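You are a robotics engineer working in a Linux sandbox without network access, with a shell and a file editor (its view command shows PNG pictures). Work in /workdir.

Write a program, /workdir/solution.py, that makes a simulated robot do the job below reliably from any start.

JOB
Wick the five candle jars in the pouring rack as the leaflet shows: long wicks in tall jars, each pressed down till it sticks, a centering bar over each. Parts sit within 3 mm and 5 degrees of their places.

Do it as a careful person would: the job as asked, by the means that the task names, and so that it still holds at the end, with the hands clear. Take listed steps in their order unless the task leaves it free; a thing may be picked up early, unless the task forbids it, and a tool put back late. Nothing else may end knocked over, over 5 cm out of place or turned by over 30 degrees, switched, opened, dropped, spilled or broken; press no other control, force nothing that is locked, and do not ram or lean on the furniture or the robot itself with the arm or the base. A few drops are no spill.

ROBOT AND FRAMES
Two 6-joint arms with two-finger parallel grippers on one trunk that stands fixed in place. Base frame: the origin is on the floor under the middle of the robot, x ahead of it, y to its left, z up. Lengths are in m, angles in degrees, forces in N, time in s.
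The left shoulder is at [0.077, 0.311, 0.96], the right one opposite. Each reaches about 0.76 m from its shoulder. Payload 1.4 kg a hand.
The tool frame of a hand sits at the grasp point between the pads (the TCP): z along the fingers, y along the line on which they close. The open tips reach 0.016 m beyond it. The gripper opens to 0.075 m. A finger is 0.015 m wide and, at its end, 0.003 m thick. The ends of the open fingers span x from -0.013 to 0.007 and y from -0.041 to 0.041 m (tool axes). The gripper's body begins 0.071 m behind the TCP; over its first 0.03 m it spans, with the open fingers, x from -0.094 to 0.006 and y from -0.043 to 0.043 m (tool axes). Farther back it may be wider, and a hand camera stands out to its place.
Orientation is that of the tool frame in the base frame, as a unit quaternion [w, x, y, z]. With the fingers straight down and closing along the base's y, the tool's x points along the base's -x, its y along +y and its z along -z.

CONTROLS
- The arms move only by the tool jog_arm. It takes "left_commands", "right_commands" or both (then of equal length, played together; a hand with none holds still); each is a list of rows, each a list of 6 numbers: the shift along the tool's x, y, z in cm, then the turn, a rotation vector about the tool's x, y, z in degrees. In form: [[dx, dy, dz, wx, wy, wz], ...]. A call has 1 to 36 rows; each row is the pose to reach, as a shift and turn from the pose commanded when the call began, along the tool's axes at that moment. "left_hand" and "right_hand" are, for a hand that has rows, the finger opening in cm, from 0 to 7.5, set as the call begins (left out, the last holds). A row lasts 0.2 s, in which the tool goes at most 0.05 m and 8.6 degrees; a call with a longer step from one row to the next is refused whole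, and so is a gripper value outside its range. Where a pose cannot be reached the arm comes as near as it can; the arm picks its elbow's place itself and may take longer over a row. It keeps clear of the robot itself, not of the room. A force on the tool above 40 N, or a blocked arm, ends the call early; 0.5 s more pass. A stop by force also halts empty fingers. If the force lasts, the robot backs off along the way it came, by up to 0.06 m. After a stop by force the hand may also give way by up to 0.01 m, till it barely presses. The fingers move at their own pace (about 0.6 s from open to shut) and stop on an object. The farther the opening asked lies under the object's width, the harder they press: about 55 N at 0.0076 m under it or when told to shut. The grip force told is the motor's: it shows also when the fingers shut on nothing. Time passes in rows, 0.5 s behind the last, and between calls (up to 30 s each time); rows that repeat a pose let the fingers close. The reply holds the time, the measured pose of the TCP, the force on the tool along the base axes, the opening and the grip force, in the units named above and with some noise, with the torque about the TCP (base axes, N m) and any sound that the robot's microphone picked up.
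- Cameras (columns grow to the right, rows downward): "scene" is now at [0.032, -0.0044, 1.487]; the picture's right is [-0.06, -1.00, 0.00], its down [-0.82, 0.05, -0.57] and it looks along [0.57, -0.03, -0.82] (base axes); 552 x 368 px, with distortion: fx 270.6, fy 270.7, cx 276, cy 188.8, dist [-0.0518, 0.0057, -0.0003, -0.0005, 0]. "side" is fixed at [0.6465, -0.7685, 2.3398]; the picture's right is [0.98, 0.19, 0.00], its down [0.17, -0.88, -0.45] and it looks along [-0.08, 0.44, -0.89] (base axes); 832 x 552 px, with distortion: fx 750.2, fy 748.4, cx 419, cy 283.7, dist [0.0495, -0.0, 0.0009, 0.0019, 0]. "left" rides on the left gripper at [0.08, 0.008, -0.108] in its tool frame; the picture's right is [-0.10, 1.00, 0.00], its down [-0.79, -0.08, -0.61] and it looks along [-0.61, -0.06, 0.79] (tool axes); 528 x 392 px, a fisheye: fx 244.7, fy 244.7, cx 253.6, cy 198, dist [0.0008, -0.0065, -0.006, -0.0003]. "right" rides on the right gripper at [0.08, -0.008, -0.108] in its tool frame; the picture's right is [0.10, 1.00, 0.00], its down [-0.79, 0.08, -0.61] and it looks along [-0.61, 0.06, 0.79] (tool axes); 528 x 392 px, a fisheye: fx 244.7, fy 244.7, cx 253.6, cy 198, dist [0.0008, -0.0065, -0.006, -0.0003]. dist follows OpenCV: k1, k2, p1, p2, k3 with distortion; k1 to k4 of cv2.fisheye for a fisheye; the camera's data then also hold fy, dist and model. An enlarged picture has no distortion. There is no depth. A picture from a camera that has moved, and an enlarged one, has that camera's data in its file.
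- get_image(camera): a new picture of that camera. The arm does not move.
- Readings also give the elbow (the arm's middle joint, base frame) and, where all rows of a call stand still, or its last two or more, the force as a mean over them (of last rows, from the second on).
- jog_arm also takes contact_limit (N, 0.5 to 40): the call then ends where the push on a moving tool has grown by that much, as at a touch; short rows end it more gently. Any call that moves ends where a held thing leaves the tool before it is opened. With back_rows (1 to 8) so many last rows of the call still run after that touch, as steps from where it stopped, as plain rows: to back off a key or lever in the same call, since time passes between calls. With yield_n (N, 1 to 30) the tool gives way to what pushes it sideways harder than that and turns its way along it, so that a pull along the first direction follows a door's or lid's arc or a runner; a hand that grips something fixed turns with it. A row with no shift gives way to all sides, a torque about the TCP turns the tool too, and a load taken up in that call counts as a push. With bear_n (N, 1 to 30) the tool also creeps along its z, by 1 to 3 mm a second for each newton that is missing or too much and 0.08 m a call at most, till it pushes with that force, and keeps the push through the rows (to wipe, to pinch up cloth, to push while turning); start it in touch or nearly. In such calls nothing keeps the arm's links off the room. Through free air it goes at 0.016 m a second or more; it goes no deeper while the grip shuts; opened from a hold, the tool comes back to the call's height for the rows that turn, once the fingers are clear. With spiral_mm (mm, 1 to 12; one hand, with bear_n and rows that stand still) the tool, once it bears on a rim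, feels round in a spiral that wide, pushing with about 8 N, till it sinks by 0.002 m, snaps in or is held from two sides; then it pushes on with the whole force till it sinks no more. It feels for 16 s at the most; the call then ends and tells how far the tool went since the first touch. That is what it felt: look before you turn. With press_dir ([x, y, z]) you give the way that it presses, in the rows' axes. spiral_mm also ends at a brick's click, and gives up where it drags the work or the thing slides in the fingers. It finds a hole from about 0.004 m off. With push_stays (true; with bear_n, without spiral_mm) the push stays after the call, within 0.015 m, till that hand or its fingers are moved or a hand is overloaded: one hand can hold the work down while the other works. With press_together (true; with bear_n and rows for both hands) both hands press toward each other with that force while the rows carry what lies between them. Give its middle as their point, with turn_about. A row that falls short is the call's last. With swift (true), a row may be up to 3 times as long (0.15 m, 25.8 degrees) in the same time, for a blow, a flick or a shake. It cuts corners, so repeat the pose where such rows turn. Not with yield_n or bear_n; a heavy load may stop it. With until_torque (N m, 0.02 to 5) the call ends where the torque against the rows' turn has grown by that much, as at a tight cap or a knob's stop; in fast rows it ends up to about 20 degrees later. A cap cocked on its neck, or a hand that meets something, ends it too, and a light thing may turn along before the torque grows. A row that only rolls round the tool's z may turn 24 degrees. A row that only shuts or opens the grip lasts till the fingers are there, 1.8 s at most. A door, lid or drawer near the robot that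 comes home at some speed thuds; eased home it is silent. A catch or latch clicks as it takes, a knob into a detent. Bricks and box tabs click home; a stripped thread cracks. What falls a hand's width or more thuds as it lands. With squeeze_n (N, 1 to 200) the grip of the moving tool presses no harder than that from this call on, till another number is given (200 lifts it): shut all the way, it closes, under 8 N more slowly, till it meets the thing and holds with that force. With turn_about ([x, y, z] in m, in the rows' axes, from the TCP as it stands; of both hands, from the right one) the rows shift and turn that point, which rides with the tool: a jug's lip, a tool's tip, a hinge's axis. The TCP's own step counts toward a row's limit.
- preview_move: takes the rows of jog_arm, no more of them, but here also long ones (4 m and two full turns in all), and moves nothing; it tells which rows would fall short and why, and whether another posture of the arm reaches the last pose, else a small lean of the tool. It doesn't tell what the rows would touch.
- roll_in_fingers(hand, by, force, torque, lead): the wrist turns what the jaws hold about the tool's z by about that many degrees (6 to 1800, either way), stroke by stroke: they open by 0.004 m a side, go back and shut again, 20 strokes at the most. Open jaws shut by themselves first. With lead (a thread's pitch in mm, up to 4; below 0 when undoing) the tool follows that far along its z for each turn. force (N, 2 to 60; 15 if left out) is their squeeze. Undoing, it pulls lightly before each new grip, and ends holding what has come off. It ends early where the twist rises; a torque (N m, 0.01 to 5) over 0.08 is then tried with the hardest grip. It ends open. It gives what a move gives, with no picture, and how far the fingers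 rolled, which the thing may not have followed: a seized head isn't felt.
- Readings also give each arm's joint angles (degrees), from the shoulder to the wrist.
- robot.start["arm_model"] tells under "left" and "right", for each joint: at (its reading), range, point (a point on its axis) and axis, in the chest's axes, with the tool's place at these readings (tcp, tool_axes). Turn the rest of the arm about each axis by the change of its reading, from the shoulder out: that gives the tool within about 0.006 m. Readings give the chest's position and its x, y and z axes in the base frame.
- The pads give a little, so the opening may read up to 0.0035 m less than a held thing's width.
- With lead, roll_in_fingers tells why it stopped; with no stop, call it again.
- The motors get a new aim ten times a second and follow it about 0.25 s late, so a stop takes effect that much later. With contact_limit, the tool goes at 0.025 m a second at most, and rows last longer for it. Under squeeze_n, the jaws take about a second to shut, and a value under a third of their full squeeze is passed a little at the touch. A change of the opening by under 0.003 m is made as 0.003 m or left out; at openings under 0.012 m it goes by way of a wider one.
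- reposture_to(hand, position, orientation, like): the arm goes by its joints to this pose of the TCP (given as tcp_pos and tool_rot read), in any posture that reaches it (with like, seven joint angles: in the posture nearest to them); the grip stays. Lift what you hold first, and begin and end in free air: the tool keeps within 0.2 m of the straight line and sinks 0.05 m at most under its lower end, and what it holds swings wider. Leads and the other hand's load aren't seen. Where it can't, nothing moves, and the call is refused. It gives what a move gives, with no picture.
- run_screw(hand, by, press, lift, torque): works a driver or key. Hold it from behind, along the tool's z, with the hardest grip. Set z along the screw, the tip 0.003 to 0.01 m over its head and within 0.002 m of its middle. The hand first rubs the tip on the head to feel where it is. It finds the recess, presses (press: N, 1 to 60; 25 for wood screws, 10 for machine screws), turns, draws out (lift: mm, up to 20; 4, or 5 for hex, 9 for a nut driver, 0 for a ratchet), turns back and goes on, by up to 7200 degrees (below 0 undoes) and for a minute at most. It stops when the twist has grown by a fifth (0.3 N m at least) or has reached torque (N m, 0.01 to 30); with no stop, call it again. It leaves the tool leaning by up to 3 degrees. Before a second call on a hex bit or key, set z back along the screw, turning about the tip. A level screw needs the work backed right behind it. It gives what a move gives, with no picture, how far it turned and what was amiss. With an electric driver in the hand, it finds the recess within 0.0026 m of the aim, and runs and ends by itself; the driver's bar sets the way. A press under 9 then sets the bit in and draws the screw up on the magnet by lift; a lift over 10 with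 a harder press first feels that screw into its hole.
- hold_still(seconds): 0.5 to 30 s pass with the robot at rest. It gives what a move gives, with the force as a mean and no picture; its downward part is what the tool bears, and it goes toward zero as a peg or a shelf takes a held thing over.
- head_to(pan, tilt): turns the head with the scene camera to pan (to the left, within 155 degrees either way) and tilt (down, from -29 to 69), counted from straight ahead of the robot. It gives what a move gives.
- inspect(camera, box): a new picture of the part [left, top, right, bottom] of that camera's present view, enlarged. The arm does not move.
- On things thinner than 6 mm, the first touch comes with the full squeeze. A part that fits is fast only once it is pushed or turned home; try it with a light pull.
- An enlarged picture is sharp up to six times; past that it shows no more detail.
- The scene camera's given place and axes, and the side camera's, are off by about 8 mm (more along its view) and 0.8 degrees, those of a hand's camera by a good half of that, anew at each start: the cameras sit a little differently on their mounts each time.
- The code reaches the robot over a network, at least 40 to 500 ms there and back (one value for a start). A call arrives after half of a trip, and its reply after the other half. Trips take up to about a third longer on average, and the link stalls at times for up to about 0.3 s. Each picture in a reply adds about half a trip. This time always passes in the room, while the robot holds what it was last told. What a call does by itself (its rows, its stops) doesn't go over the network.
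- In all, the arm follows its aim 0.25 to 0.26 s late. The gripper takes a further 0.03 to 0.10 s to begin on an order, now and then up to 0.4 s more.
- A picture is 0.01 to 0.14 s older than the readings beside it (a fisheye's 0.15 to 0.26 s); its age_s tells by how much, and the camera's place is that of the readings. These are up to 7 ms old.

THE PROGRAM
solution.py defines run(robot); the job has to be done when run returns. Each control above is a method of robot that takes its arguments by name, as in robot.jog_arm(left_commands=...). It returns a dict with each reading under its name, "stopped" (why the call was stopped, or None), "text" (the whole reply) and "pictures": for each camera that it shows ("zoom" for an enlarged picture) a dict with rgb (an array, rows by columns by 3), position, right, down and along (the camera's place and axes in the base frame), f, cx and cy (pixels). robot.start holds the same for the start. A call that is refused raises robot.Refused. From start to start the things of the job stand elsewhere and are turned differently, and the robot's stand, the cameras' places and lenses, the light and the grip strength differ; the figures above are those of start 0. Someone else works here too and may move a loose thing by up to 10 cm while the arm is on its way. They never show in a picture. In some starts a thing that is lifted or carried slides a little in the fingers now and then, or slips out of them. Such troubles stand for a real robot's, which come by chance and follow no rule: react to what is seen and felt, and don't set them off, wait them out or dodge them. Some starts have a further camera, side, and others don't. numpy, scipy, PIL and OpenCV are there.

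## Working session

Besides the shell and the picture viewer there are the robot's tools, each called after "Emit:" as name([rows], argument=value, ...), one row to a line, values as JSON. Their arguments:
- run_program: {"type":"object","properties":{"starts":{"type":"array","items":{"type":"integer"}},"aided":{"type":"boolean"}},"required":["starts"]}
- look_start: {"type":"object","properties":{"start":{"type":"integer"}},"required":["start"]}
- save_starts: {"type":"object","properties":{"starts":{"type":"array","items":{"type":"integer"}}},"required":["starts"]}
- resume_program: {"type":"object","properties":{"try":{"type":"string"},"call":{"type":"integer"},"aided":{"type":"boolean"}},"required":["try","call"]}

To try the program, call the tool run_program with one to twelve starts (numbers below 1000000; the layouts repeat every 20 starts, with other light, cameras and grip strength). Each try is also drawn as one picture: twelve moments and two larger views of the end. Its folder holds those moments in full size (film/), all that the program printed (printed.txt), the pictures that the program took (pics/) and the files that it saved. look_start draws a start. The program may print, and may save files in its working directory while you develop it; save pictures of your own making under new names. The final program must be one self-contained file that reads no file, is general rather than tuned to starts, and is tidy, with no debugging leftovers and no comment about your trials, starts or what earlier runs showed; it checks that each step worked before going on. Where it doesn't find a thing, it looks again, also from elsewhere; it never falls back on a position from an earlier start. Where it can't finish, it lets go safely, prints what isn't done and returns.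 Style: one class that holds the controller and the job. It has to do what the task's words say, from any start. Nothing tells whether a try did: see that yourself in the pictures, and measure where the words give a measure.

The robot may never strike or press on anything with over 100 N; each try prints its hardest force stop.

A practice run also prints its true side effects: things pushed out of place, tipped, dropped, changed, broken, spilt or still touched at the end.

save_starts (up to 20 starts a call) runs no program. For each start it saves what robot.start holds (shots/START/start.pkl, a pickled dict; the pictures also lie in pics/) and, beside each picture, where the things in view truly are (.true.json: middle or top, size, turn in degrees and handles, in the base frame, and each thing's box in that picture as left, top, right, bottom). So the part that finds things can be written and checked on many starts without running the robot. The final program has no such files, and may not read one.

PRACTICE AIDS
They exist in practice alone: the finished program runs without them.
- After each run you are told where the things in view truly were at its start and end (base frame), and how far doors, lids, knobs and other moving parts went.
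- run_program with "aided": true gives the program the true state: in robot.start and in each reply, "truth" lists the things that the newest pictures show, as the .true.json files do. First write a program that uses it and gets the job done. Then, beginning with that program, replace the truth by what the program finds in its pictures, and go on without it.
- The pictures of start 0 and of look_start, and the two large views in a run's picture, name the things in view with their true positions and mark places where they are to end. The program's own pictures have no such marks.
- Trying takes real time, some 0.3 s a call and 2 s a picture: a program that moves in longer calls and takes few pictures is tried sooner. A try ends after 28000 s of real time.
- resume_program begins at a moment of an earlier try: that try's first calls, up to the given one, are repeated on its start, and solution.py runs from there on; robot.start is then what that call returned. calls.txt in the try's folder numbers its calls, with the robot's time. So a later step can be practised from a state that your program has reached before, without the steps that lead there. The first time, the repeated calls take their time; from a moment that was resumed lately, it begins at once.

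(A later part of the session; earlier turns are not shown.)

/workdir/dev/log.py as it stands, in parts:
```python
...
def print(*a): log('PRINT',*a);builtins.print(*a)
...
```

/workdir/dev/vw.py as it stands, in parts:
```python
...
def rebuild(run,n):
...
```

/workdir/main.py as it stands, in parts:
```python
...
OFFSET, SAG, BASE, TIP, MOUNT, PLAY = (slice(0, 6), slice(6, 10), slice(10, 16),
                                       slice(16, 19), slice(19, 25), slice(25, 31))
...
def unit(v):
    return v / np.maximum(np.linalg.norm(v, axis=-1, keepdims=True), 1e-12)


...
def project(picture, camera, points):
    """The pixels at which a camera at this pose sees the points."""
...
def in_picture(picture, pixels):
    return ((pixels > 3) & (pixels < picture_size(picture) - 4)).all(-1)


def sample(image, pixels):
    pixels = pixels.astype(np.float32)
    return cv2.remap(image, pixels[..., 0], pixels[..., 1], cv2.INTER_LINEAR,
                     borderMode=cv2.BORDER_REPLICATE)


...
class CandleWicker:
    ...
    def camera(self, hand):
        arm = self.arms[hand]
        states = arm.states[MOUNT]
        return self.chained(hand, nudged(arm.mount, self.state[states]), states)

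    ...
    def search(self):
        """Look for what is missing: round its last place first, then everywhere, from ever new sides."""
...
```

View /workdir/v/a.png

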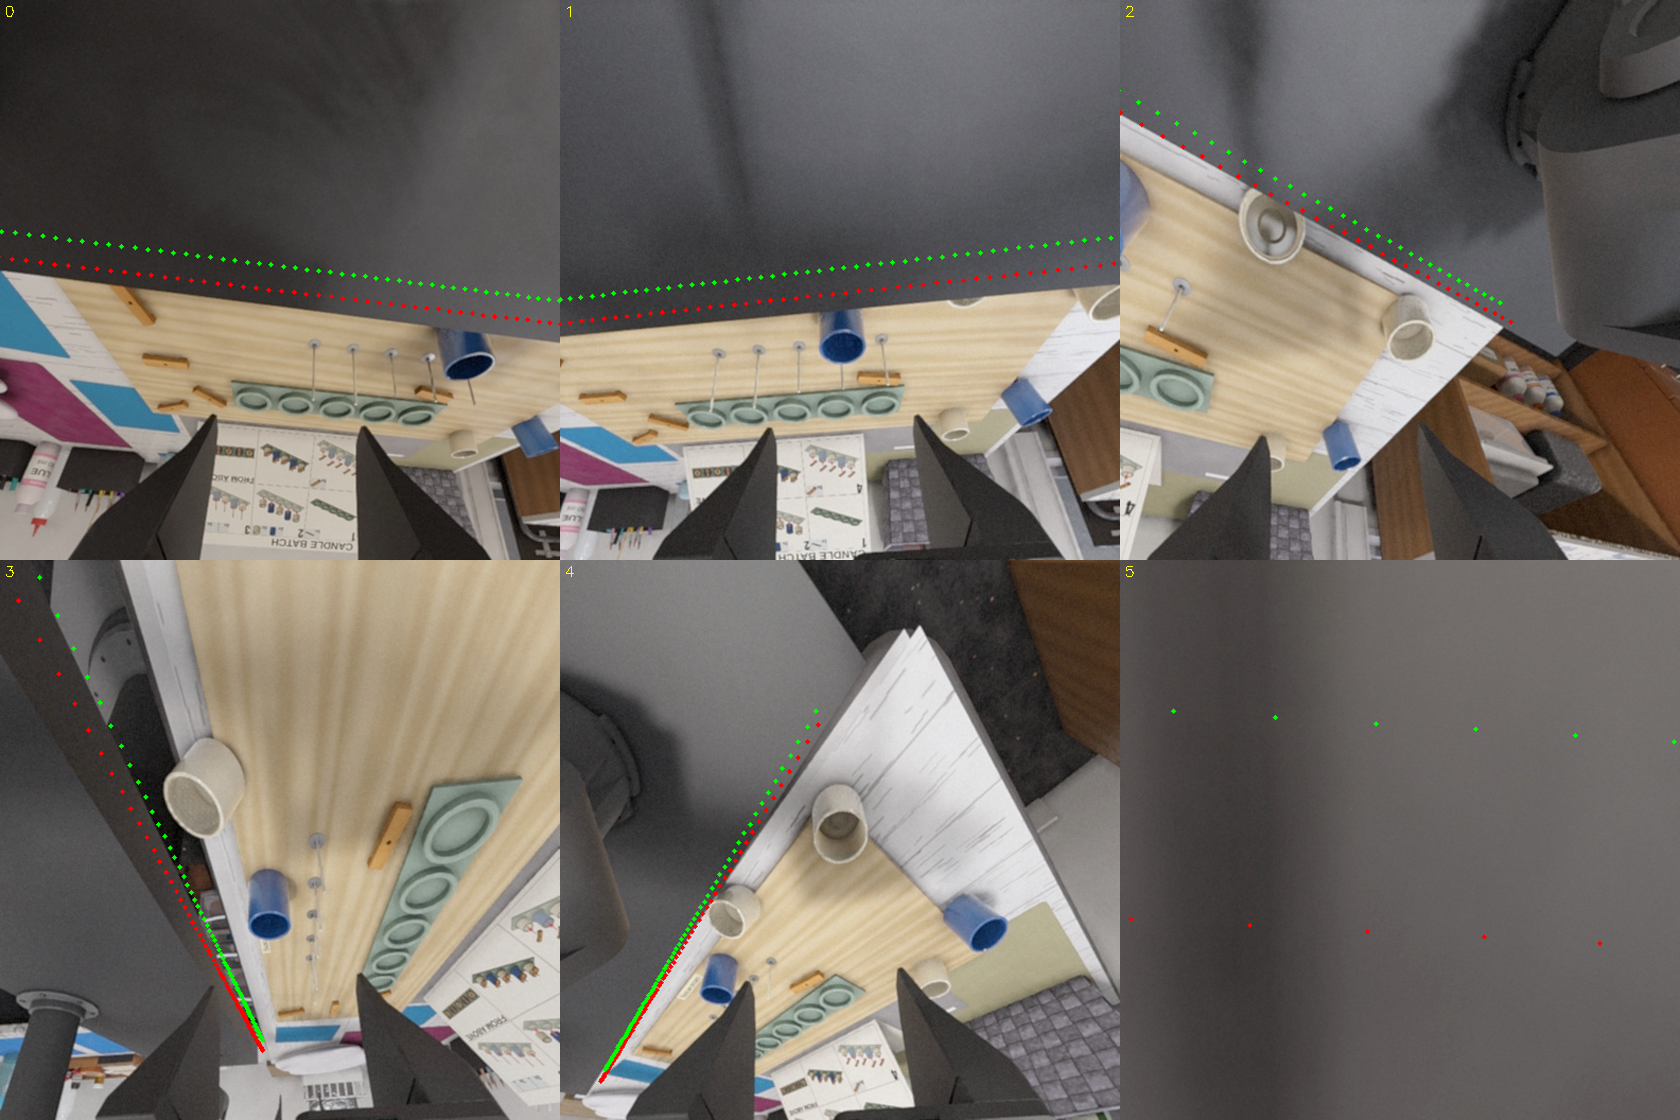

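```bash
cd /workdir && export OMP_NUM_THREADS=1 && cat > /tmp/t2.py <<'EOF'
import sys;sys.path[:0]=['dev','.']
from vw import *
for run,ns in(('015_start10',(21,32,36,46,50,67,73,94,101,110,111,127)),('014_start11',(277,289,303,384,395,412))):
    V=[]
    for n in ns:
        w,v,d=rebuild(run,n);V.append((v,w.camera(v.hand)[0]))
    print(run,w.state[w.arms['left'].states[BASE]][:3],w.state[w.arms['right'].states[BASE]][:3])
    res=[]
    for x in np.arange(.15,.2,.002):
        for z in np.arange(.8,.89,.002):
            s=0
            for v,cam in V:
                P=np.c_[np.full(60,x),np.linspace(-.35,.35,60),np.full(60,z)]
                px=project(v.picture,cam,P);t=unit(project(v.picture,cam,P+[0,1e-4,0])-px);nrm=t[:,::-1]*[1,-1];ok=in_picture(v.picture,px)
                if ok.sum()>5:
                    a=sample(v.image,(px+1.5*nrm)[ok][None])[0];b=sample(v.image,(px-1.5*nrm)[ok][None])[0];s+=np.minimum(np.abs(a-b).mean(1),.25).sum()
            res.append((s,x,z))
    print([tuple(round(float(a),3) for a in r) for r in sorted(res)[::-1][:6]])
EOF
python3 /tmp/t2.py; grep -n "STAND_" src/*.py | cut -c1-160
```

```text
015_start10 [-0.01  0.    0.  ] [ 0.01  0.01 -0.  ]
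[(55.691, 0.156, 0.862), (53.12, 0.18, 0.834), (52.849, 0.178, 0.836), (52.462, 0.156, 0.86), (52.1, 0.178, 0.838), (51.69, 0.156, 0.864)]
014_start11 [-0.  0. -0.] [ 0.  0. -0.]
[(47.131, 0.15, 0.858), (41.578, 0.162, 0.816), (41.52, 0.15, 0.856), (40.752, 0.15, 0.86), (39.929, 0.188, 0.8), (39.471, 0.162, 0.818)]
src/a_head.py:47:STAND_FRONT, STAND_TOP, SHOULDER_RADIUS = 0.168, 0.83, 0.06     # the robot's own body
src/e_move.py:127:                                  np.maximum(x - STAND_FRONT, z - STAND_TOP),
src/f_find.py:176:        front = STAND_FRONT + (0.03 if thin else 0.015)
```

```bash
cd /workdir && sed -n 988,1022p runs/015_start10/out.txt | cut -c1-170; grep -h "TEXT" runs/015_*/out.txt | sed 's/[0-9.]\+/#/g' | sort | uniq -c | sort -rn | head -8 | cut -c1-330
```

```text
FILL jar 4 [1087s t703]
  PLAN left short jar at (214.8 191.5 749.1) t21.5 y-0.6 cost 1.0 width 50 tool (198.9 191.6 785.3) head-1 lean9 side0  0s
  PICK  [1088s t703]
  TRAVEL left (198.9 191.6 830.3) head-1 lean9 side0 [1088s t703]
    jog left n3  t707 at (441.5 -28.3 861.0) lag (0.7 -0.9 0.6) (-0.1 -0.3 0.1) F (-0.5 1.9 -0.5) w 0.0645 
    jog left n24  t712 at (200.5 192.4 859.5) lag (1.8 1.0 -1.2) (0.2 0.2 -0.8) F (0.7 0.1 -0.3) w 0.0645 
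    jog left n3  t714 at (201.1 192.3 832.6) lag (2.1 0.7 2.1) (-0.3 -0.5 -0.3) F (0.1 0.0 0.3) w 0.0645 
    view 165 left f1451 grain 0.024 call 305
      short jar: True q0.81/s1/v1.00 d (-0.0 0.1 -0.1) (-0.0 0.0 -0.0) now (214.7 191.6 749.0) t21.5 y-0.6
    jog left n2  t716 at (200.4 191.9 808.9) lag (1.4 0.1 1.1) (-0.1 -0.3 -0.2) F (-1.9 -0.6 1.1) w 0.0645 
      err (1.5 0.1 1.2) (-0.1 -0.3 -0.2) push trim (0.0 0.0 0.0)
    view 166 left f1305 grain 0.025 call 307
      short jar: True q0.72/s0/v1.00 q0.73/s0/v1.00 d (-0.0 -0.1 0.1) (0.0 0.0 0.0) now (214.7 191.5 749.1) t21.5 y-0.6
    jog left n2  t719 at (200.1 192.3 786.2) lag (1.2 0.6 0.8) (-0.1 -0.2 -0.2) F (1.0 -0.5 -0.3) w 0.0645 
      err (1.2 0.6 0.9) (-0.1 -0.2 -0.2) push trim (0.0 0.0 0.0)
    jog left n1  t720 at (199.6 191.9 785.3) lag (1.2 0.5 -0.1) (-0.1 -0.2 -0.2) F (0.3 0.8 0.0) w 0.0645 
      err (0.7 0.2 0.0) (-0.1 -0.2 -0.2) push trim (-0.6 -0.3 0.0)
    view 167 left f1165 grain 0.026 call 310
      short jar: True q0.57/s2/v1.00 q0.55/s0/v1.00 q0.51/s1/v1.00 d (-0.0 -0.1 0.1) (-0.0 0.0 -0.0) now (214.7 191.4 749.2) t21.4 y-0.6
    jog left n1  t723 at (199.8 191.9 785.4) lag (1.4 0.6 -0.1) (-0.1 -0.3 -0.2) F (0.6 -0.3 0.3) w 0.0645 
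      err (0.9 0.3 -0.0) (-0.1 -0.3 -0.2) push trim (-0.6 -0.3 0.0)
    jog left n1  t724 at (198.6 192.3 785.2) lag (0.7 1.1 -0.3) (-0.0 -0.2 -0.1) F (1.3 -0.8 -1.0) w 0.0645 
      err (-0.3 0.7 -0.2) (-0.0 -0.2 -0.1) push trim (-1.0 -0.5 0.0)
    jog left n1 {'left_hand': 0, 'squeeze_n': 40} t726 at (198.3 191.7 785.1) lag (0.4 0.6 -0.4) (0.0 -0.2 0.1) F (1.7 -0.1 -0.3) w 0.0483 
  -> pick True
  INSERT left 4 [1110s t726]
  LIFT left [1110s t726]
    jog left n6  t728 at (195.6 192.8 830.6) lag (-0.6 1.7 -2.8) (0.2 -0.2 -0.2) F (1.1 0.8 -1.8) w 0.0483 
      err (-2.7 1.1 -1.6) (0.1 0.1 -0.1) push trim (-1.0 -0.5 0.0)
    view 168 left f1178 grain 0.023 call 315
      short jar: True q0.90/s0/v0.91 d (-0.2 0.2 -0.3) (0.0 0.0 0.0) now (211.8 192.1 794.7) t21.2 y-0.7
  BRING short jar rise -8.4 0.0300 [1116s t728]
  TRAVEL left (443.1 125.9 827.2) head-136 lean30 side-0 [1116s t728]
    jog left n3  t730 at (194.1 194.1 856.1) lag (-0.6 1.9 -2.3) (0.3 -0.0 0.1) F (-3.2 -0.7 -1.5) w 0.0483 
    jog left n22  t735 at (442.8 126.2 859.5) lag (-2.2 0.0 -1.6) (-0.8 0.3 0.5) F (-1.7 1.6 -0.7) w 0.0483 
     29        TEXT heard: snap
      1        TEXT stopped in row # (right hand): the held thing left the tool; the commanded pose is now the measured one
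```

```bash
cd /workdir && export OMP_NUM_THREADS=1 && python3 dev/vw.py 015_start10 135 165 166 167 136 134 && cat > /tmp/t2.py <<'EOF'
import sys;sys.path[:0]=['dev','.']
from vw import *
for n in (135,165,166,167,136):
    w,v,d=rebuild('015_start10',n);print(n,w.camera(v.hand)[0][:3,3]*1000,np.array(v.picture['position'])*1000)
EOF
python3 /tmp/t2.py
```

```text
135 [134.93 185.86 944.48] [117.7 189.8 968.3]
165 [136.15 199.   958.51] [146.8 202.2 959.3]
166 [135.87 198.69 935.23] [146.4 202.3 936.4]
167 [135.35 198.2  911.58] [145.9 201.7 912.8]
136 [ 93.24 186.72 909.25] [ 69.9 198.1 931.7]
```

View /workdir/v/a.png

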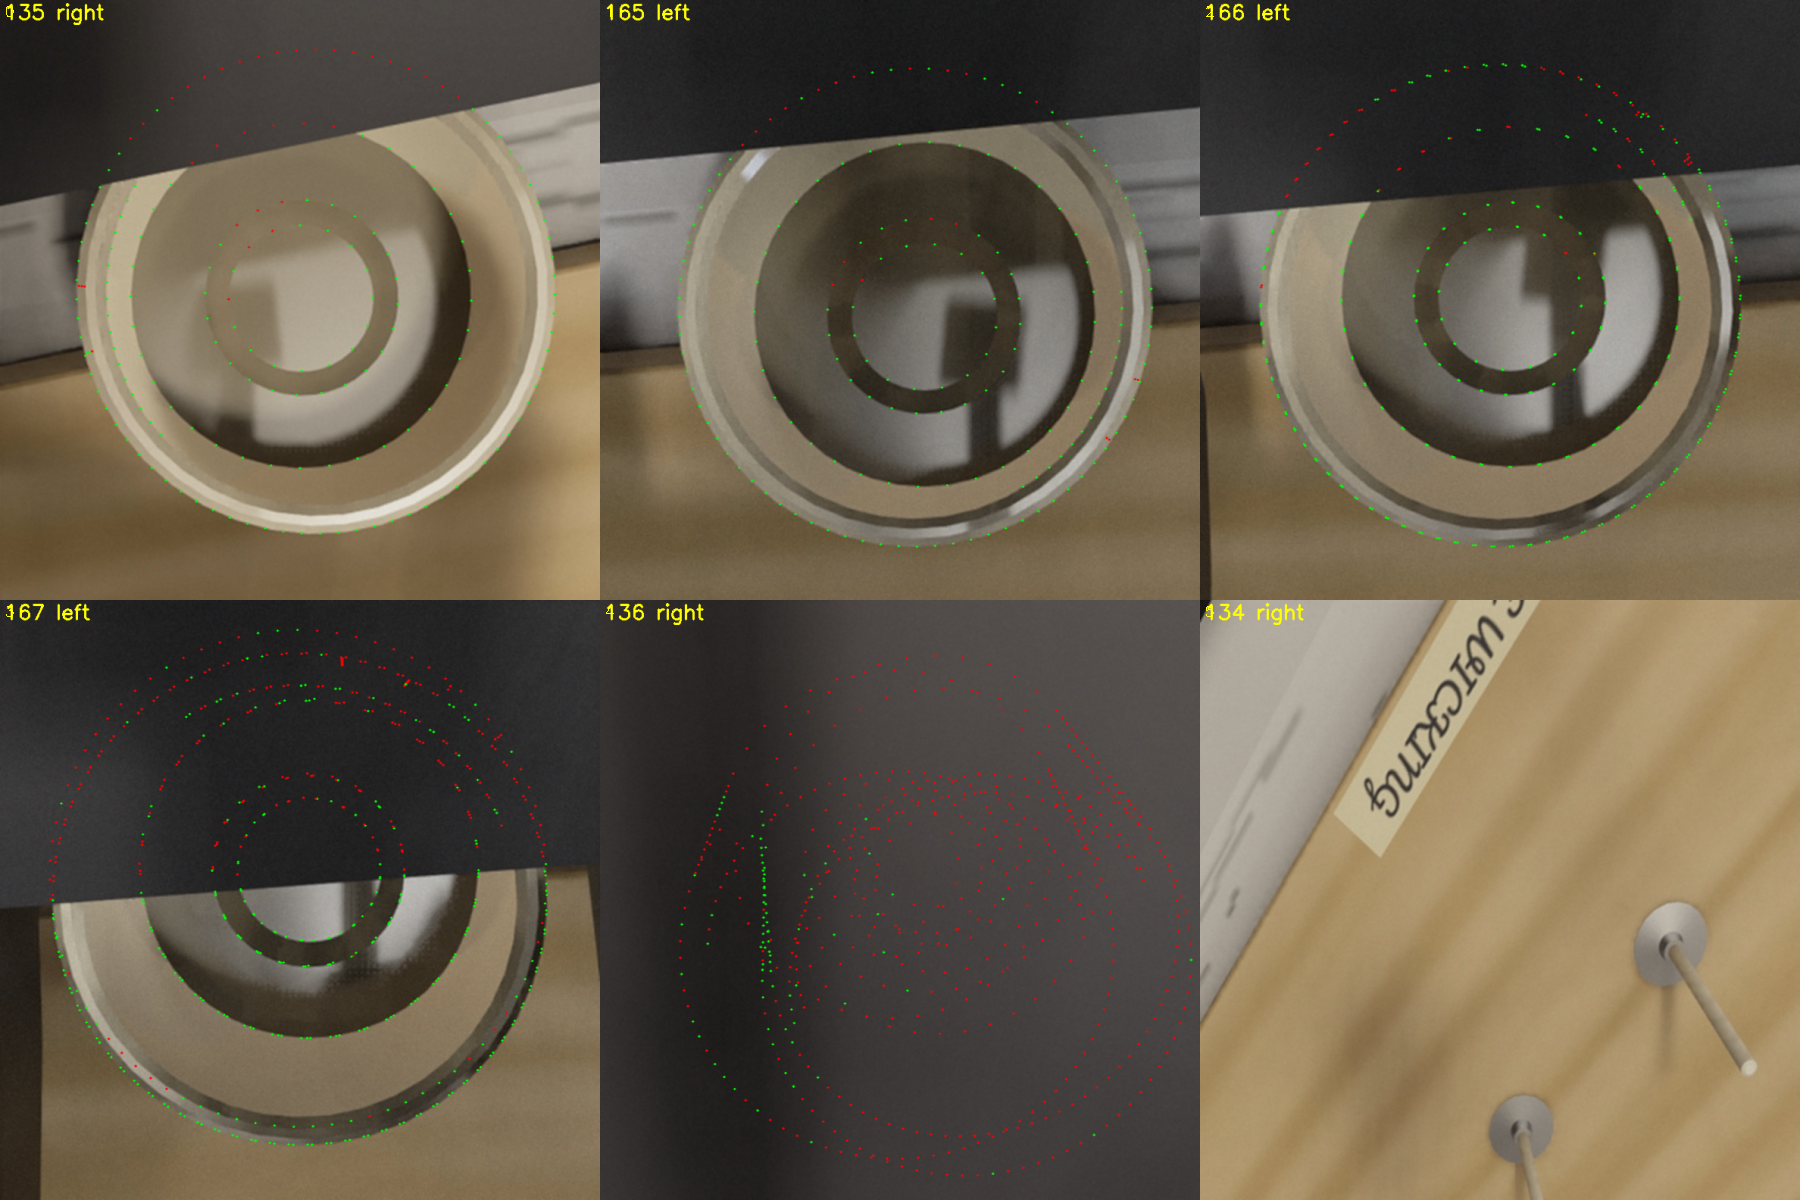

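```bash
cd /workdir && grep -h "SITS" runs/015_*/out.txt | uniq | awk '{k=$2; if($2!="bar")k=$3; print k, $0}' | sed 's/\[ */[/' | python3 -c "
import sys,re,collections
d=collections.defaultdict(list)
for l in sys.stdin:
    m=re.search(r'\[([\d.]+) +([\d.]+)',l);d[l.split()[0]].append((float(m[1]),float(m[2])))
for k,v in d.items():print(k,len(v),sorted(x for x,_ in v)[-14:],sorted(x for _,x in v)[-8:])
"; n=$(grep -n "^FILL wick 3" runs/015_start10/out.txt | head -1 | cut -d: -f1); sed -n $((n+20)),$((n+135))p runs/015_start10/out.txt | grep -v "err " | cut -c1-160 | tail -62
```

```text
jar 64 [0.73, 0.73, 0.74, 0.74, 0.77, 0.78, 0.79, 0.79, 0.8, 0.83, 0.84, 0.86, 0.87, 0.88] [0.28, 0.28, 0.29, 0.3, 0.36, 0.38, 0.39, 0.39]
wick 61 [1.15, 1.17, 1.19, 1.19, 1.2, 1.24, 1.24, 1.29, 1.38, 1.38, 1.44, 1.51, 1.99, 3.02] [0.21, 0.22, 0.28, 0.3, 0.32, 0.4, 0.46, 0.77]
bar 59 [1.48, 1.48, 1.5, 1.51, 1.52, 1.53, 1.55, 1.57, 1.57, 1.61, 2.03, 2.13, 2.19, 2.52] [1.02, 1.07, 1.1, 1.15, 1.21, 1.23, 1.24, 1.32]
    jog right n4  t2594 at (436.9 45.5 899.3) lag (-0.5 1.1 3.1) (0.1 -0.3 -0.2) F (-0.1 0.3 0.3) w 0.0019 
    jog right n4  t2595 at (438.7 46.1 890.2) lag (1.1 1.4 4.1) (0.3 -0.4 -0.3) F (0.8 1.3 -0.1) w 0.0019 
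    jog right n2  t2596 at (437.2 45.0 886.7) lag (0.3 0.7 0.3) (-0.1 -0.2 -0.3) F (0.5 1.1 1.2) w 0.0019 
    jog right n4  t2598 at (437.8 46.5 879.9) lag (0.7 1.6 3.7) (0.1 -0.3 -0.3) F (0.2 1.7 0.6) w 0.0019 
    jog right n4  t2599 at (437.2 45.3 867.7) lag (0.3 0.7 1.3) (-0.2 -0.1 -0.3) F (0.9 1.2 0.6) w 0.0019 
    jog right n3  t2601 at (438.3 46.4 860.7) lag (1.2 1.4 4.1) (0.0 -0.4 -0.3) F (0.7 0.5 0.2) w 0.0019 
    jog right n2  t2602 at (436.9 45.2 855.9) lag (0.4 0.5 1.7) (-0.1 -0.2 -0.3) F (0.2 0.6 0.0) w 0.0019 
  -> sink True risen 7.7
    view 490 left f1054 grain 0.023 call 1704
      tall jar: True q0.74/s12/v0.77 q0.77/s0/v0.78 d (0.0 0.1 0.0) (0.1 -0.0 -0.0) now (440.7 46.5 758.2) t0.2 y178.7
      tall wick: None q0.72/s1/v0.13 d (0.0 0.0 0.0) (-0.0 -0.0 0.0) now (440.1 45.8 771.7) t0.3 y-16.3
    view 491 right f727 grain 0.018 call 1705
      tall jar: True q0.77/s1/v0.78 d (0.1 0.0 -0.0) (-0.0 -0.0 -0.0) now (440.8 46.6 758.2) t0.2 y178.7
      tall wick: True q0.81/s2/v0.19 d (-0.0 -0.0 0.0) (0.0 0.0 -0.0) now (440.5 46.2 772.0) t0.2 y-16.3
  SINK tall wick rise 5.9 -0.0000 0.0040 0.0012 [4123s t2602]
    jog right n2  t2605 at (437.4 46.0 855.4) lag (0.7 0.9 5.3) (0.0 -0.3 -0.3) F (-0.6 -0.3 0.5) w 0.0019 
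    jog right n2  t2606 at (438.5 46.5 852.0) lag (1.8 1.5 6.0) (0.2 -0.6 -0.4) F (-0.2 0.6 0.5) w 0.0019 
    jog right n2  t2607 at (436.7 45.6 850.1) lag (0.7 1.1 4.0) (0.2 -0.4 -0.3) F (4.5 4.3 -0.7) w 0.0019 
    jog right n2  t2608 at (437.2 45.5 848.6) lag (1.0 1.1 4.4) (0.2 -0.6 -0.3) F (0.1 0.6 -0.2) w 0.0019 
  -> sink True risen 0.4
  PRESS_HOME tall wick rise -4.0 [4132s t2608]
  BEAR_DOWN tall wick rise -4.0  [4132s t2608]
    jog right n6  t2610 at (436.6 45.7 846.7) lag (11.3 11.9 21.1) (3.1 -3.2 -0.3) F (0.4 0.7 4.8) w 0.0019 
  BEAR_DOWN tall wick rise 0.0  [4138s t2610]
    jog right n6  t2612 at (435.8 45.5 844.9) lag (22.1 23.1 40.6) (6.1 -6.2 -0.3) F (0.9 1.1 9.2) w 0.0019 
  BEAR_DOWN tall wick rise 0.0  [4145s t2612]
    jog right n5  t2614 at (434.7 45.3 842.1) lag (30.9 32.6 53.8) (8.6 -8.6 -0.3) F (0.8 1.8 11.9) w 0.0019 
       TEXT heard: snap
  BEAR_DOWN tall wick rise 0.0  [4151s t2614]
    jog right n13  t2617 at (437.4 44.9 847.1) lag (2.4 1.6 0.9) (0.2 -0.4 -0.2) F (-2.0 -1.8 -2.0) w 0.0019 
    slid 0.2
  -> press_home None risen -1.0
  -> seat_part True risen -1.0
  RELEASE right [4162s t2617]
    jog right n1  t2618 at (437.6 44.9 847.2) lag (2.2 2.2 1.9) (0.4 -0.7 -0.3) F (0.5 0.8 -0.8) w 0.0019 
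    jog right n1 {'right_hand': 1.6900000000000002} t2619 at (436.4 43.8 847.8) lag (1.0 1.0 2.3) (0.1 -0.4 -0.3) F (-1.7 -0.7 -0.6) w 0.0167 
  BACK_OFF right [4167s t2619]
    jog right n4  t2621 at (435.3 42.6 890.1) lag (0.1 0.1 -2.9) (-0.2 -0.1 -0.2) F (-2.9 -2.3 -1.7) w 0.0167 
    view 492 left f1112 grain 0.022 call 1717
      tall jar: True q0.76/s6/v0.77 d (-0.3 -0.2 0.0) (0.0 -0.0 0.0) now (440.5 46.4 758.2) t0.2 y178.7
      tall wick: True q0.80/s1/v0.30 d (0.5 0.1 0.3) (0.2 -0.4 -0.0) now (440.8 45.5 763.3) t0.2 y-16.2
    view 493 right f930 grain 0.019 call 1718
      tall jar: True q0.89/s2/v0.82 d (0.2 -0.2 0.0) (-0.0 0.0 -0.0) now (440.7 46.2 758.2) t0.3 y178.7
      tall wick: True q0.86/s1/v0.45 d (-0.2 0.7 0.1) (0.0 -0.0 -0.0) now (440.7 46.4 763.5) t0.2 y-16.2
  SITS tall wick 3 True [0.85 0.11]
  SITS tall wick 3 True [0.85 0.11]
  REGISTER tall wick 3 [4172s t2621]
PRINT the tall wick is in place at ring 4
CHECKPOINT 1718 call 1718
FILL bar 0 [4172s t2621]
  PLAN right bar at (359.4 -320.0 749.9) t0.1 y88.9 cost 0.4 width 66 tool (357.4 -319.9 768.9) head-1 lean-0 side-0  1s
  PICK  [4172s t2621]
    jog right n1 {'right_hand': 7.5} t2625 at (435.3 43.8 894.9) lag (0.3 1.1 2.1) (0.1 -0.2 -0.2) F (-1.2 -1.4 -1.6) w 0.0748 
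  TRAVEL right (357.4 -319.8 813.9) head-1 lean-0 side-0 [4174s t2625]
    jog right n2  t2626 at (435.8 44.5 906.7) lag (0.4 0.6 3.0) (0.3 -0.3 -0.1) F (-0.7 -1.6 0.4) w 0.0748 
    jog right n18  t2630 at (358.0 -319.5 903.2) lag (0.1 0.4 -0.8) (0.1 0.2 -0.1) F (1.4 0.0 0.3) w 0.0748 
    jog right n5  t2632 at (358.0 -319.8 818.0) lag (0.6 0.1 4.3) (0.1 -0.4 -0.1) F (1.1 1.0 1.8) w 0.0748 
    view 494 right f1121 grain 0.009 call 1723
      bar: True q0.90/s3/v1.00 d (-0.0 -0.0 0.0) (0.0 -0.0 -0.0) now (359.4 -320.1 749.9) t0.1 y88.9
    jog right n2  t2634 at (358.7 -318.5 793.8) lag (1.4 1.7 2.6) (-0.0 -0.6 0.1) F (1.0 -0.2 2.2) w 0.0748 
    jog right n1  t2635 at (355.7 -320.0 790.8) lag (-0.6 1.1 1.0) (0.0 -0.1 0.1) F (-0.2 0.7 1.2) w 0.0748 
    jog right n1  t2636 at (356.4 -319.9 790.3) lag (-1.2 1.1 0.4) (0.0 -0.0 0.1) F (-1.2 1.0 0.0) w 0.0748 
```

```bash
cd /workdir && n=$(grep -n "^FILL bar 3" runs/015_start10/out.txt | head -1 | cut -d: -f1); sed -n $((n)),$((n+135))p runs/015_start10/out.txt | grep -E "view|wick:|bar:|jar:|SITS|seat_part" | cut -c1-160 | head -50; grep -h "SITS bar" runs/015_*/out.txt | uniq | grep -E "\[ ?2\." ; for s in 11 7 10 12 4 16; do grep -E "^      (short|tall) wick: True" runs/015_start$s/out.txt | awk '{print $(NF-2)}' | tr -d ')' | awk '$1<766 && $1>756' | sort -n | head -3 | tr '\n' ' '; echo; done
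```

```text
    view 528 right f1036 grain 0.012 call 1888
      bar: True q0.94/s5/v1.00 d (-0.0 -0.0 -0.0) (-0.0 -0.0 -0.0) now (450.5 -269.7 749.9) t0.1 y44.3
    view 529 right f978 grain 0.013 call 1891
      bar: True q0.94/s3/v1.00 d (-0.0 -0.0 -0.0) (-0.0 -0.0 -0.0) now (450.5 -269.7 749.9) t0.1 y44.3
    view 530 right f916 grain 0.014 call 1893
      bar: True q0.95/s1/v1.00 d (-0.0 -0.0 -0.0) (-0.0 0.0 -0.0) now (450.5 -269.7 749.9) t0.1 y44.3
    view 531 right f916 grain 0.014 call 1897
      bar: True q0.92/s1/v0.88 d (-0.7 -0.7 -0.1) (0.1 0.1 0.0) now (445.2 -271.5 771.7) t1.0 y44.3
    view 532 right f656 grain 0.019 call 1903
      tall jar: True q0.68/s2/v0.84 q0.68/s0/v0.84 d (-0.1 0.1 0.0) (-0.0 -0.0 0.0) now (440.4 47.3 758.2) t0.3 y178.9
      tall wick: True q0.77/s2/v0.43 d (-0.0 0.0 -0.1) (0.0 0.0 0.0) now (440.4 47.5 763.5) t0.2 y-16.0
      bar: True q0.90/s2/v0.88 d (0.0 -0.0 -0.1) (-0.5 -0.1 -0.0) now (442.7 46.9 873.8) t0.4 y178.6
    view 533 left f834 grain 0.021 call 1905
      tall jar: True q0.73/s5/v0.81 q0.72/s2/v0.81 d (-0.0 -0.2 -0.0) (-0.0 0.0 0.0) now (440.4 47.1 758.2) t0.3 y178.9
      tall wick: True q0.65/s8/v0.30 q0.71/s4/v0.30 q0.78/s4/v0.29 d (-0.5 0.6 -1.8) (-0.9 -3.9 -0.0) now (439.9 47.9 761.7) t3.8 y-16.0
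      bar: True q0.65/s5/v0.56 q0.68/s1/v0.55 q0.72/s2/v0.55 d (-0.0 -0.0 0.2) (0.6 -0.2 -0.2) now (442.3 46.1 873.4) t0.6 y178.5
    view 534 right f656 grain 0.019 call 1906
      tall jar: True q0.64/s0/v0.83 q0.67/s0/v0.82 q0.66/s0/v0.82 d (0.0 0.0 0.0) (0.0 -0.0 -0.0) now (440.4 47.2 758.2) t0.3 y178.9
      tall wick: True q0.73/s6/v0.42 q0.90/s13/v0.43 d (0.5 -0.1 -2.6) (-0.9 3.6 -0.1) now (440.2 47.8 759.0) t1.8 y-16.0
      bar: True q0.90/s4/v0.88 d (0.0 -0.0 -0.0) (-0.3 -0.0 0.0) now (442.4 46.6 873.5) t0.5 y178.4
    view 535 left f917 grain 0.023 call 1911
      tall jar: True q0.65/s3/v0.80 q0.72/s2/v0.81 d (0.0 -0.0 -0.0) (-0.0 0.0 -0.0) now (440.3 47.2 758.2) t0.3 y178.9
      tall wick: True q0.26/s2/v0.28 q0.78/s4/v0.26 d (-0.1 0.1 -0.2) (1.4 -1.0 0.0) now (440.2 47.9 758.8) t1.3 y-16.0
      bar: True q0.70/s14/v0.53 q0.73/s2/v0.53 d (0.1 0.0 0.6) (0.0 -0.0 0.0) now (440.5 50.8 858.3) t0.1 y179.0
    view 536 right f677 grain 0.019 call 1912
      tall jar: True q0.68/s3/v0.82 q0.70/s0/v0.82 d (-0.0 0.1 0.0) (0.0 -0.0 0.0) now (440.2 47.2 758.2) t0.3 y178.9
      tall wick: True q0.40/s25/v0.42 q0.91/s14/v0.40 d (-0.1 0.1 -0.3) (-0.7 3.8 -0.1) now (439.7 47.7 757.6) t1.6 y-16.0
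      bar: True q0.90/s4/v0.88 d (-0.0 -0.0 -0.0) (-0.2 -0.0 0.0) now (439.4 50.3 856.8) t0.1 y179.0
  -> seat_part False risen 29.6
    view 537 left f918 grain 0.022 call 1941
      tall jar: True q0.70/s10/v0.81 q0.73/s3/v0.81 d (-0.1 -0.0 0.0) (0.0 0.0 0.0) now (440.2 47.2 758.2) t0.3 y178.9
      tall wick: True q0.67/s3/v0.19 q0.85/s6/v0.24 d (-0.2 0.1 -0.6) (1.2 -1.2 0.0) now (439.5 47.7 756.9) t1.4 y-16.0
      bar: True q0.71/s14/v0.50 q0.72/s3/v0.50 d (0.4 0.4 1.7) (0.1 -0.0 0.1) now (439.0 50.1 856.5) t0.6 y179.0
    view 538 right f692 grain 0.019 call 1942
  SITS bar 3 False [2.52 0.32]
  SITS bar 3 True [2.03 0.21]
  SITS bar 1 True [2.19 1.15]
  SITS bar 0 True [2.13 0.33]
762.4 762.4 762.6 
762.3 762.4 762.4 
756.8 756.9 757.6 
762.8 762.8 762.9 
762.7 762.7 762.7 
762.3 762.3 762.5 
```

```bash
cd /workdir && export OMP_NUM_THREADS=1 && python3 dev/vw.py 015_start10 533 534
```

```text
(no output)
```

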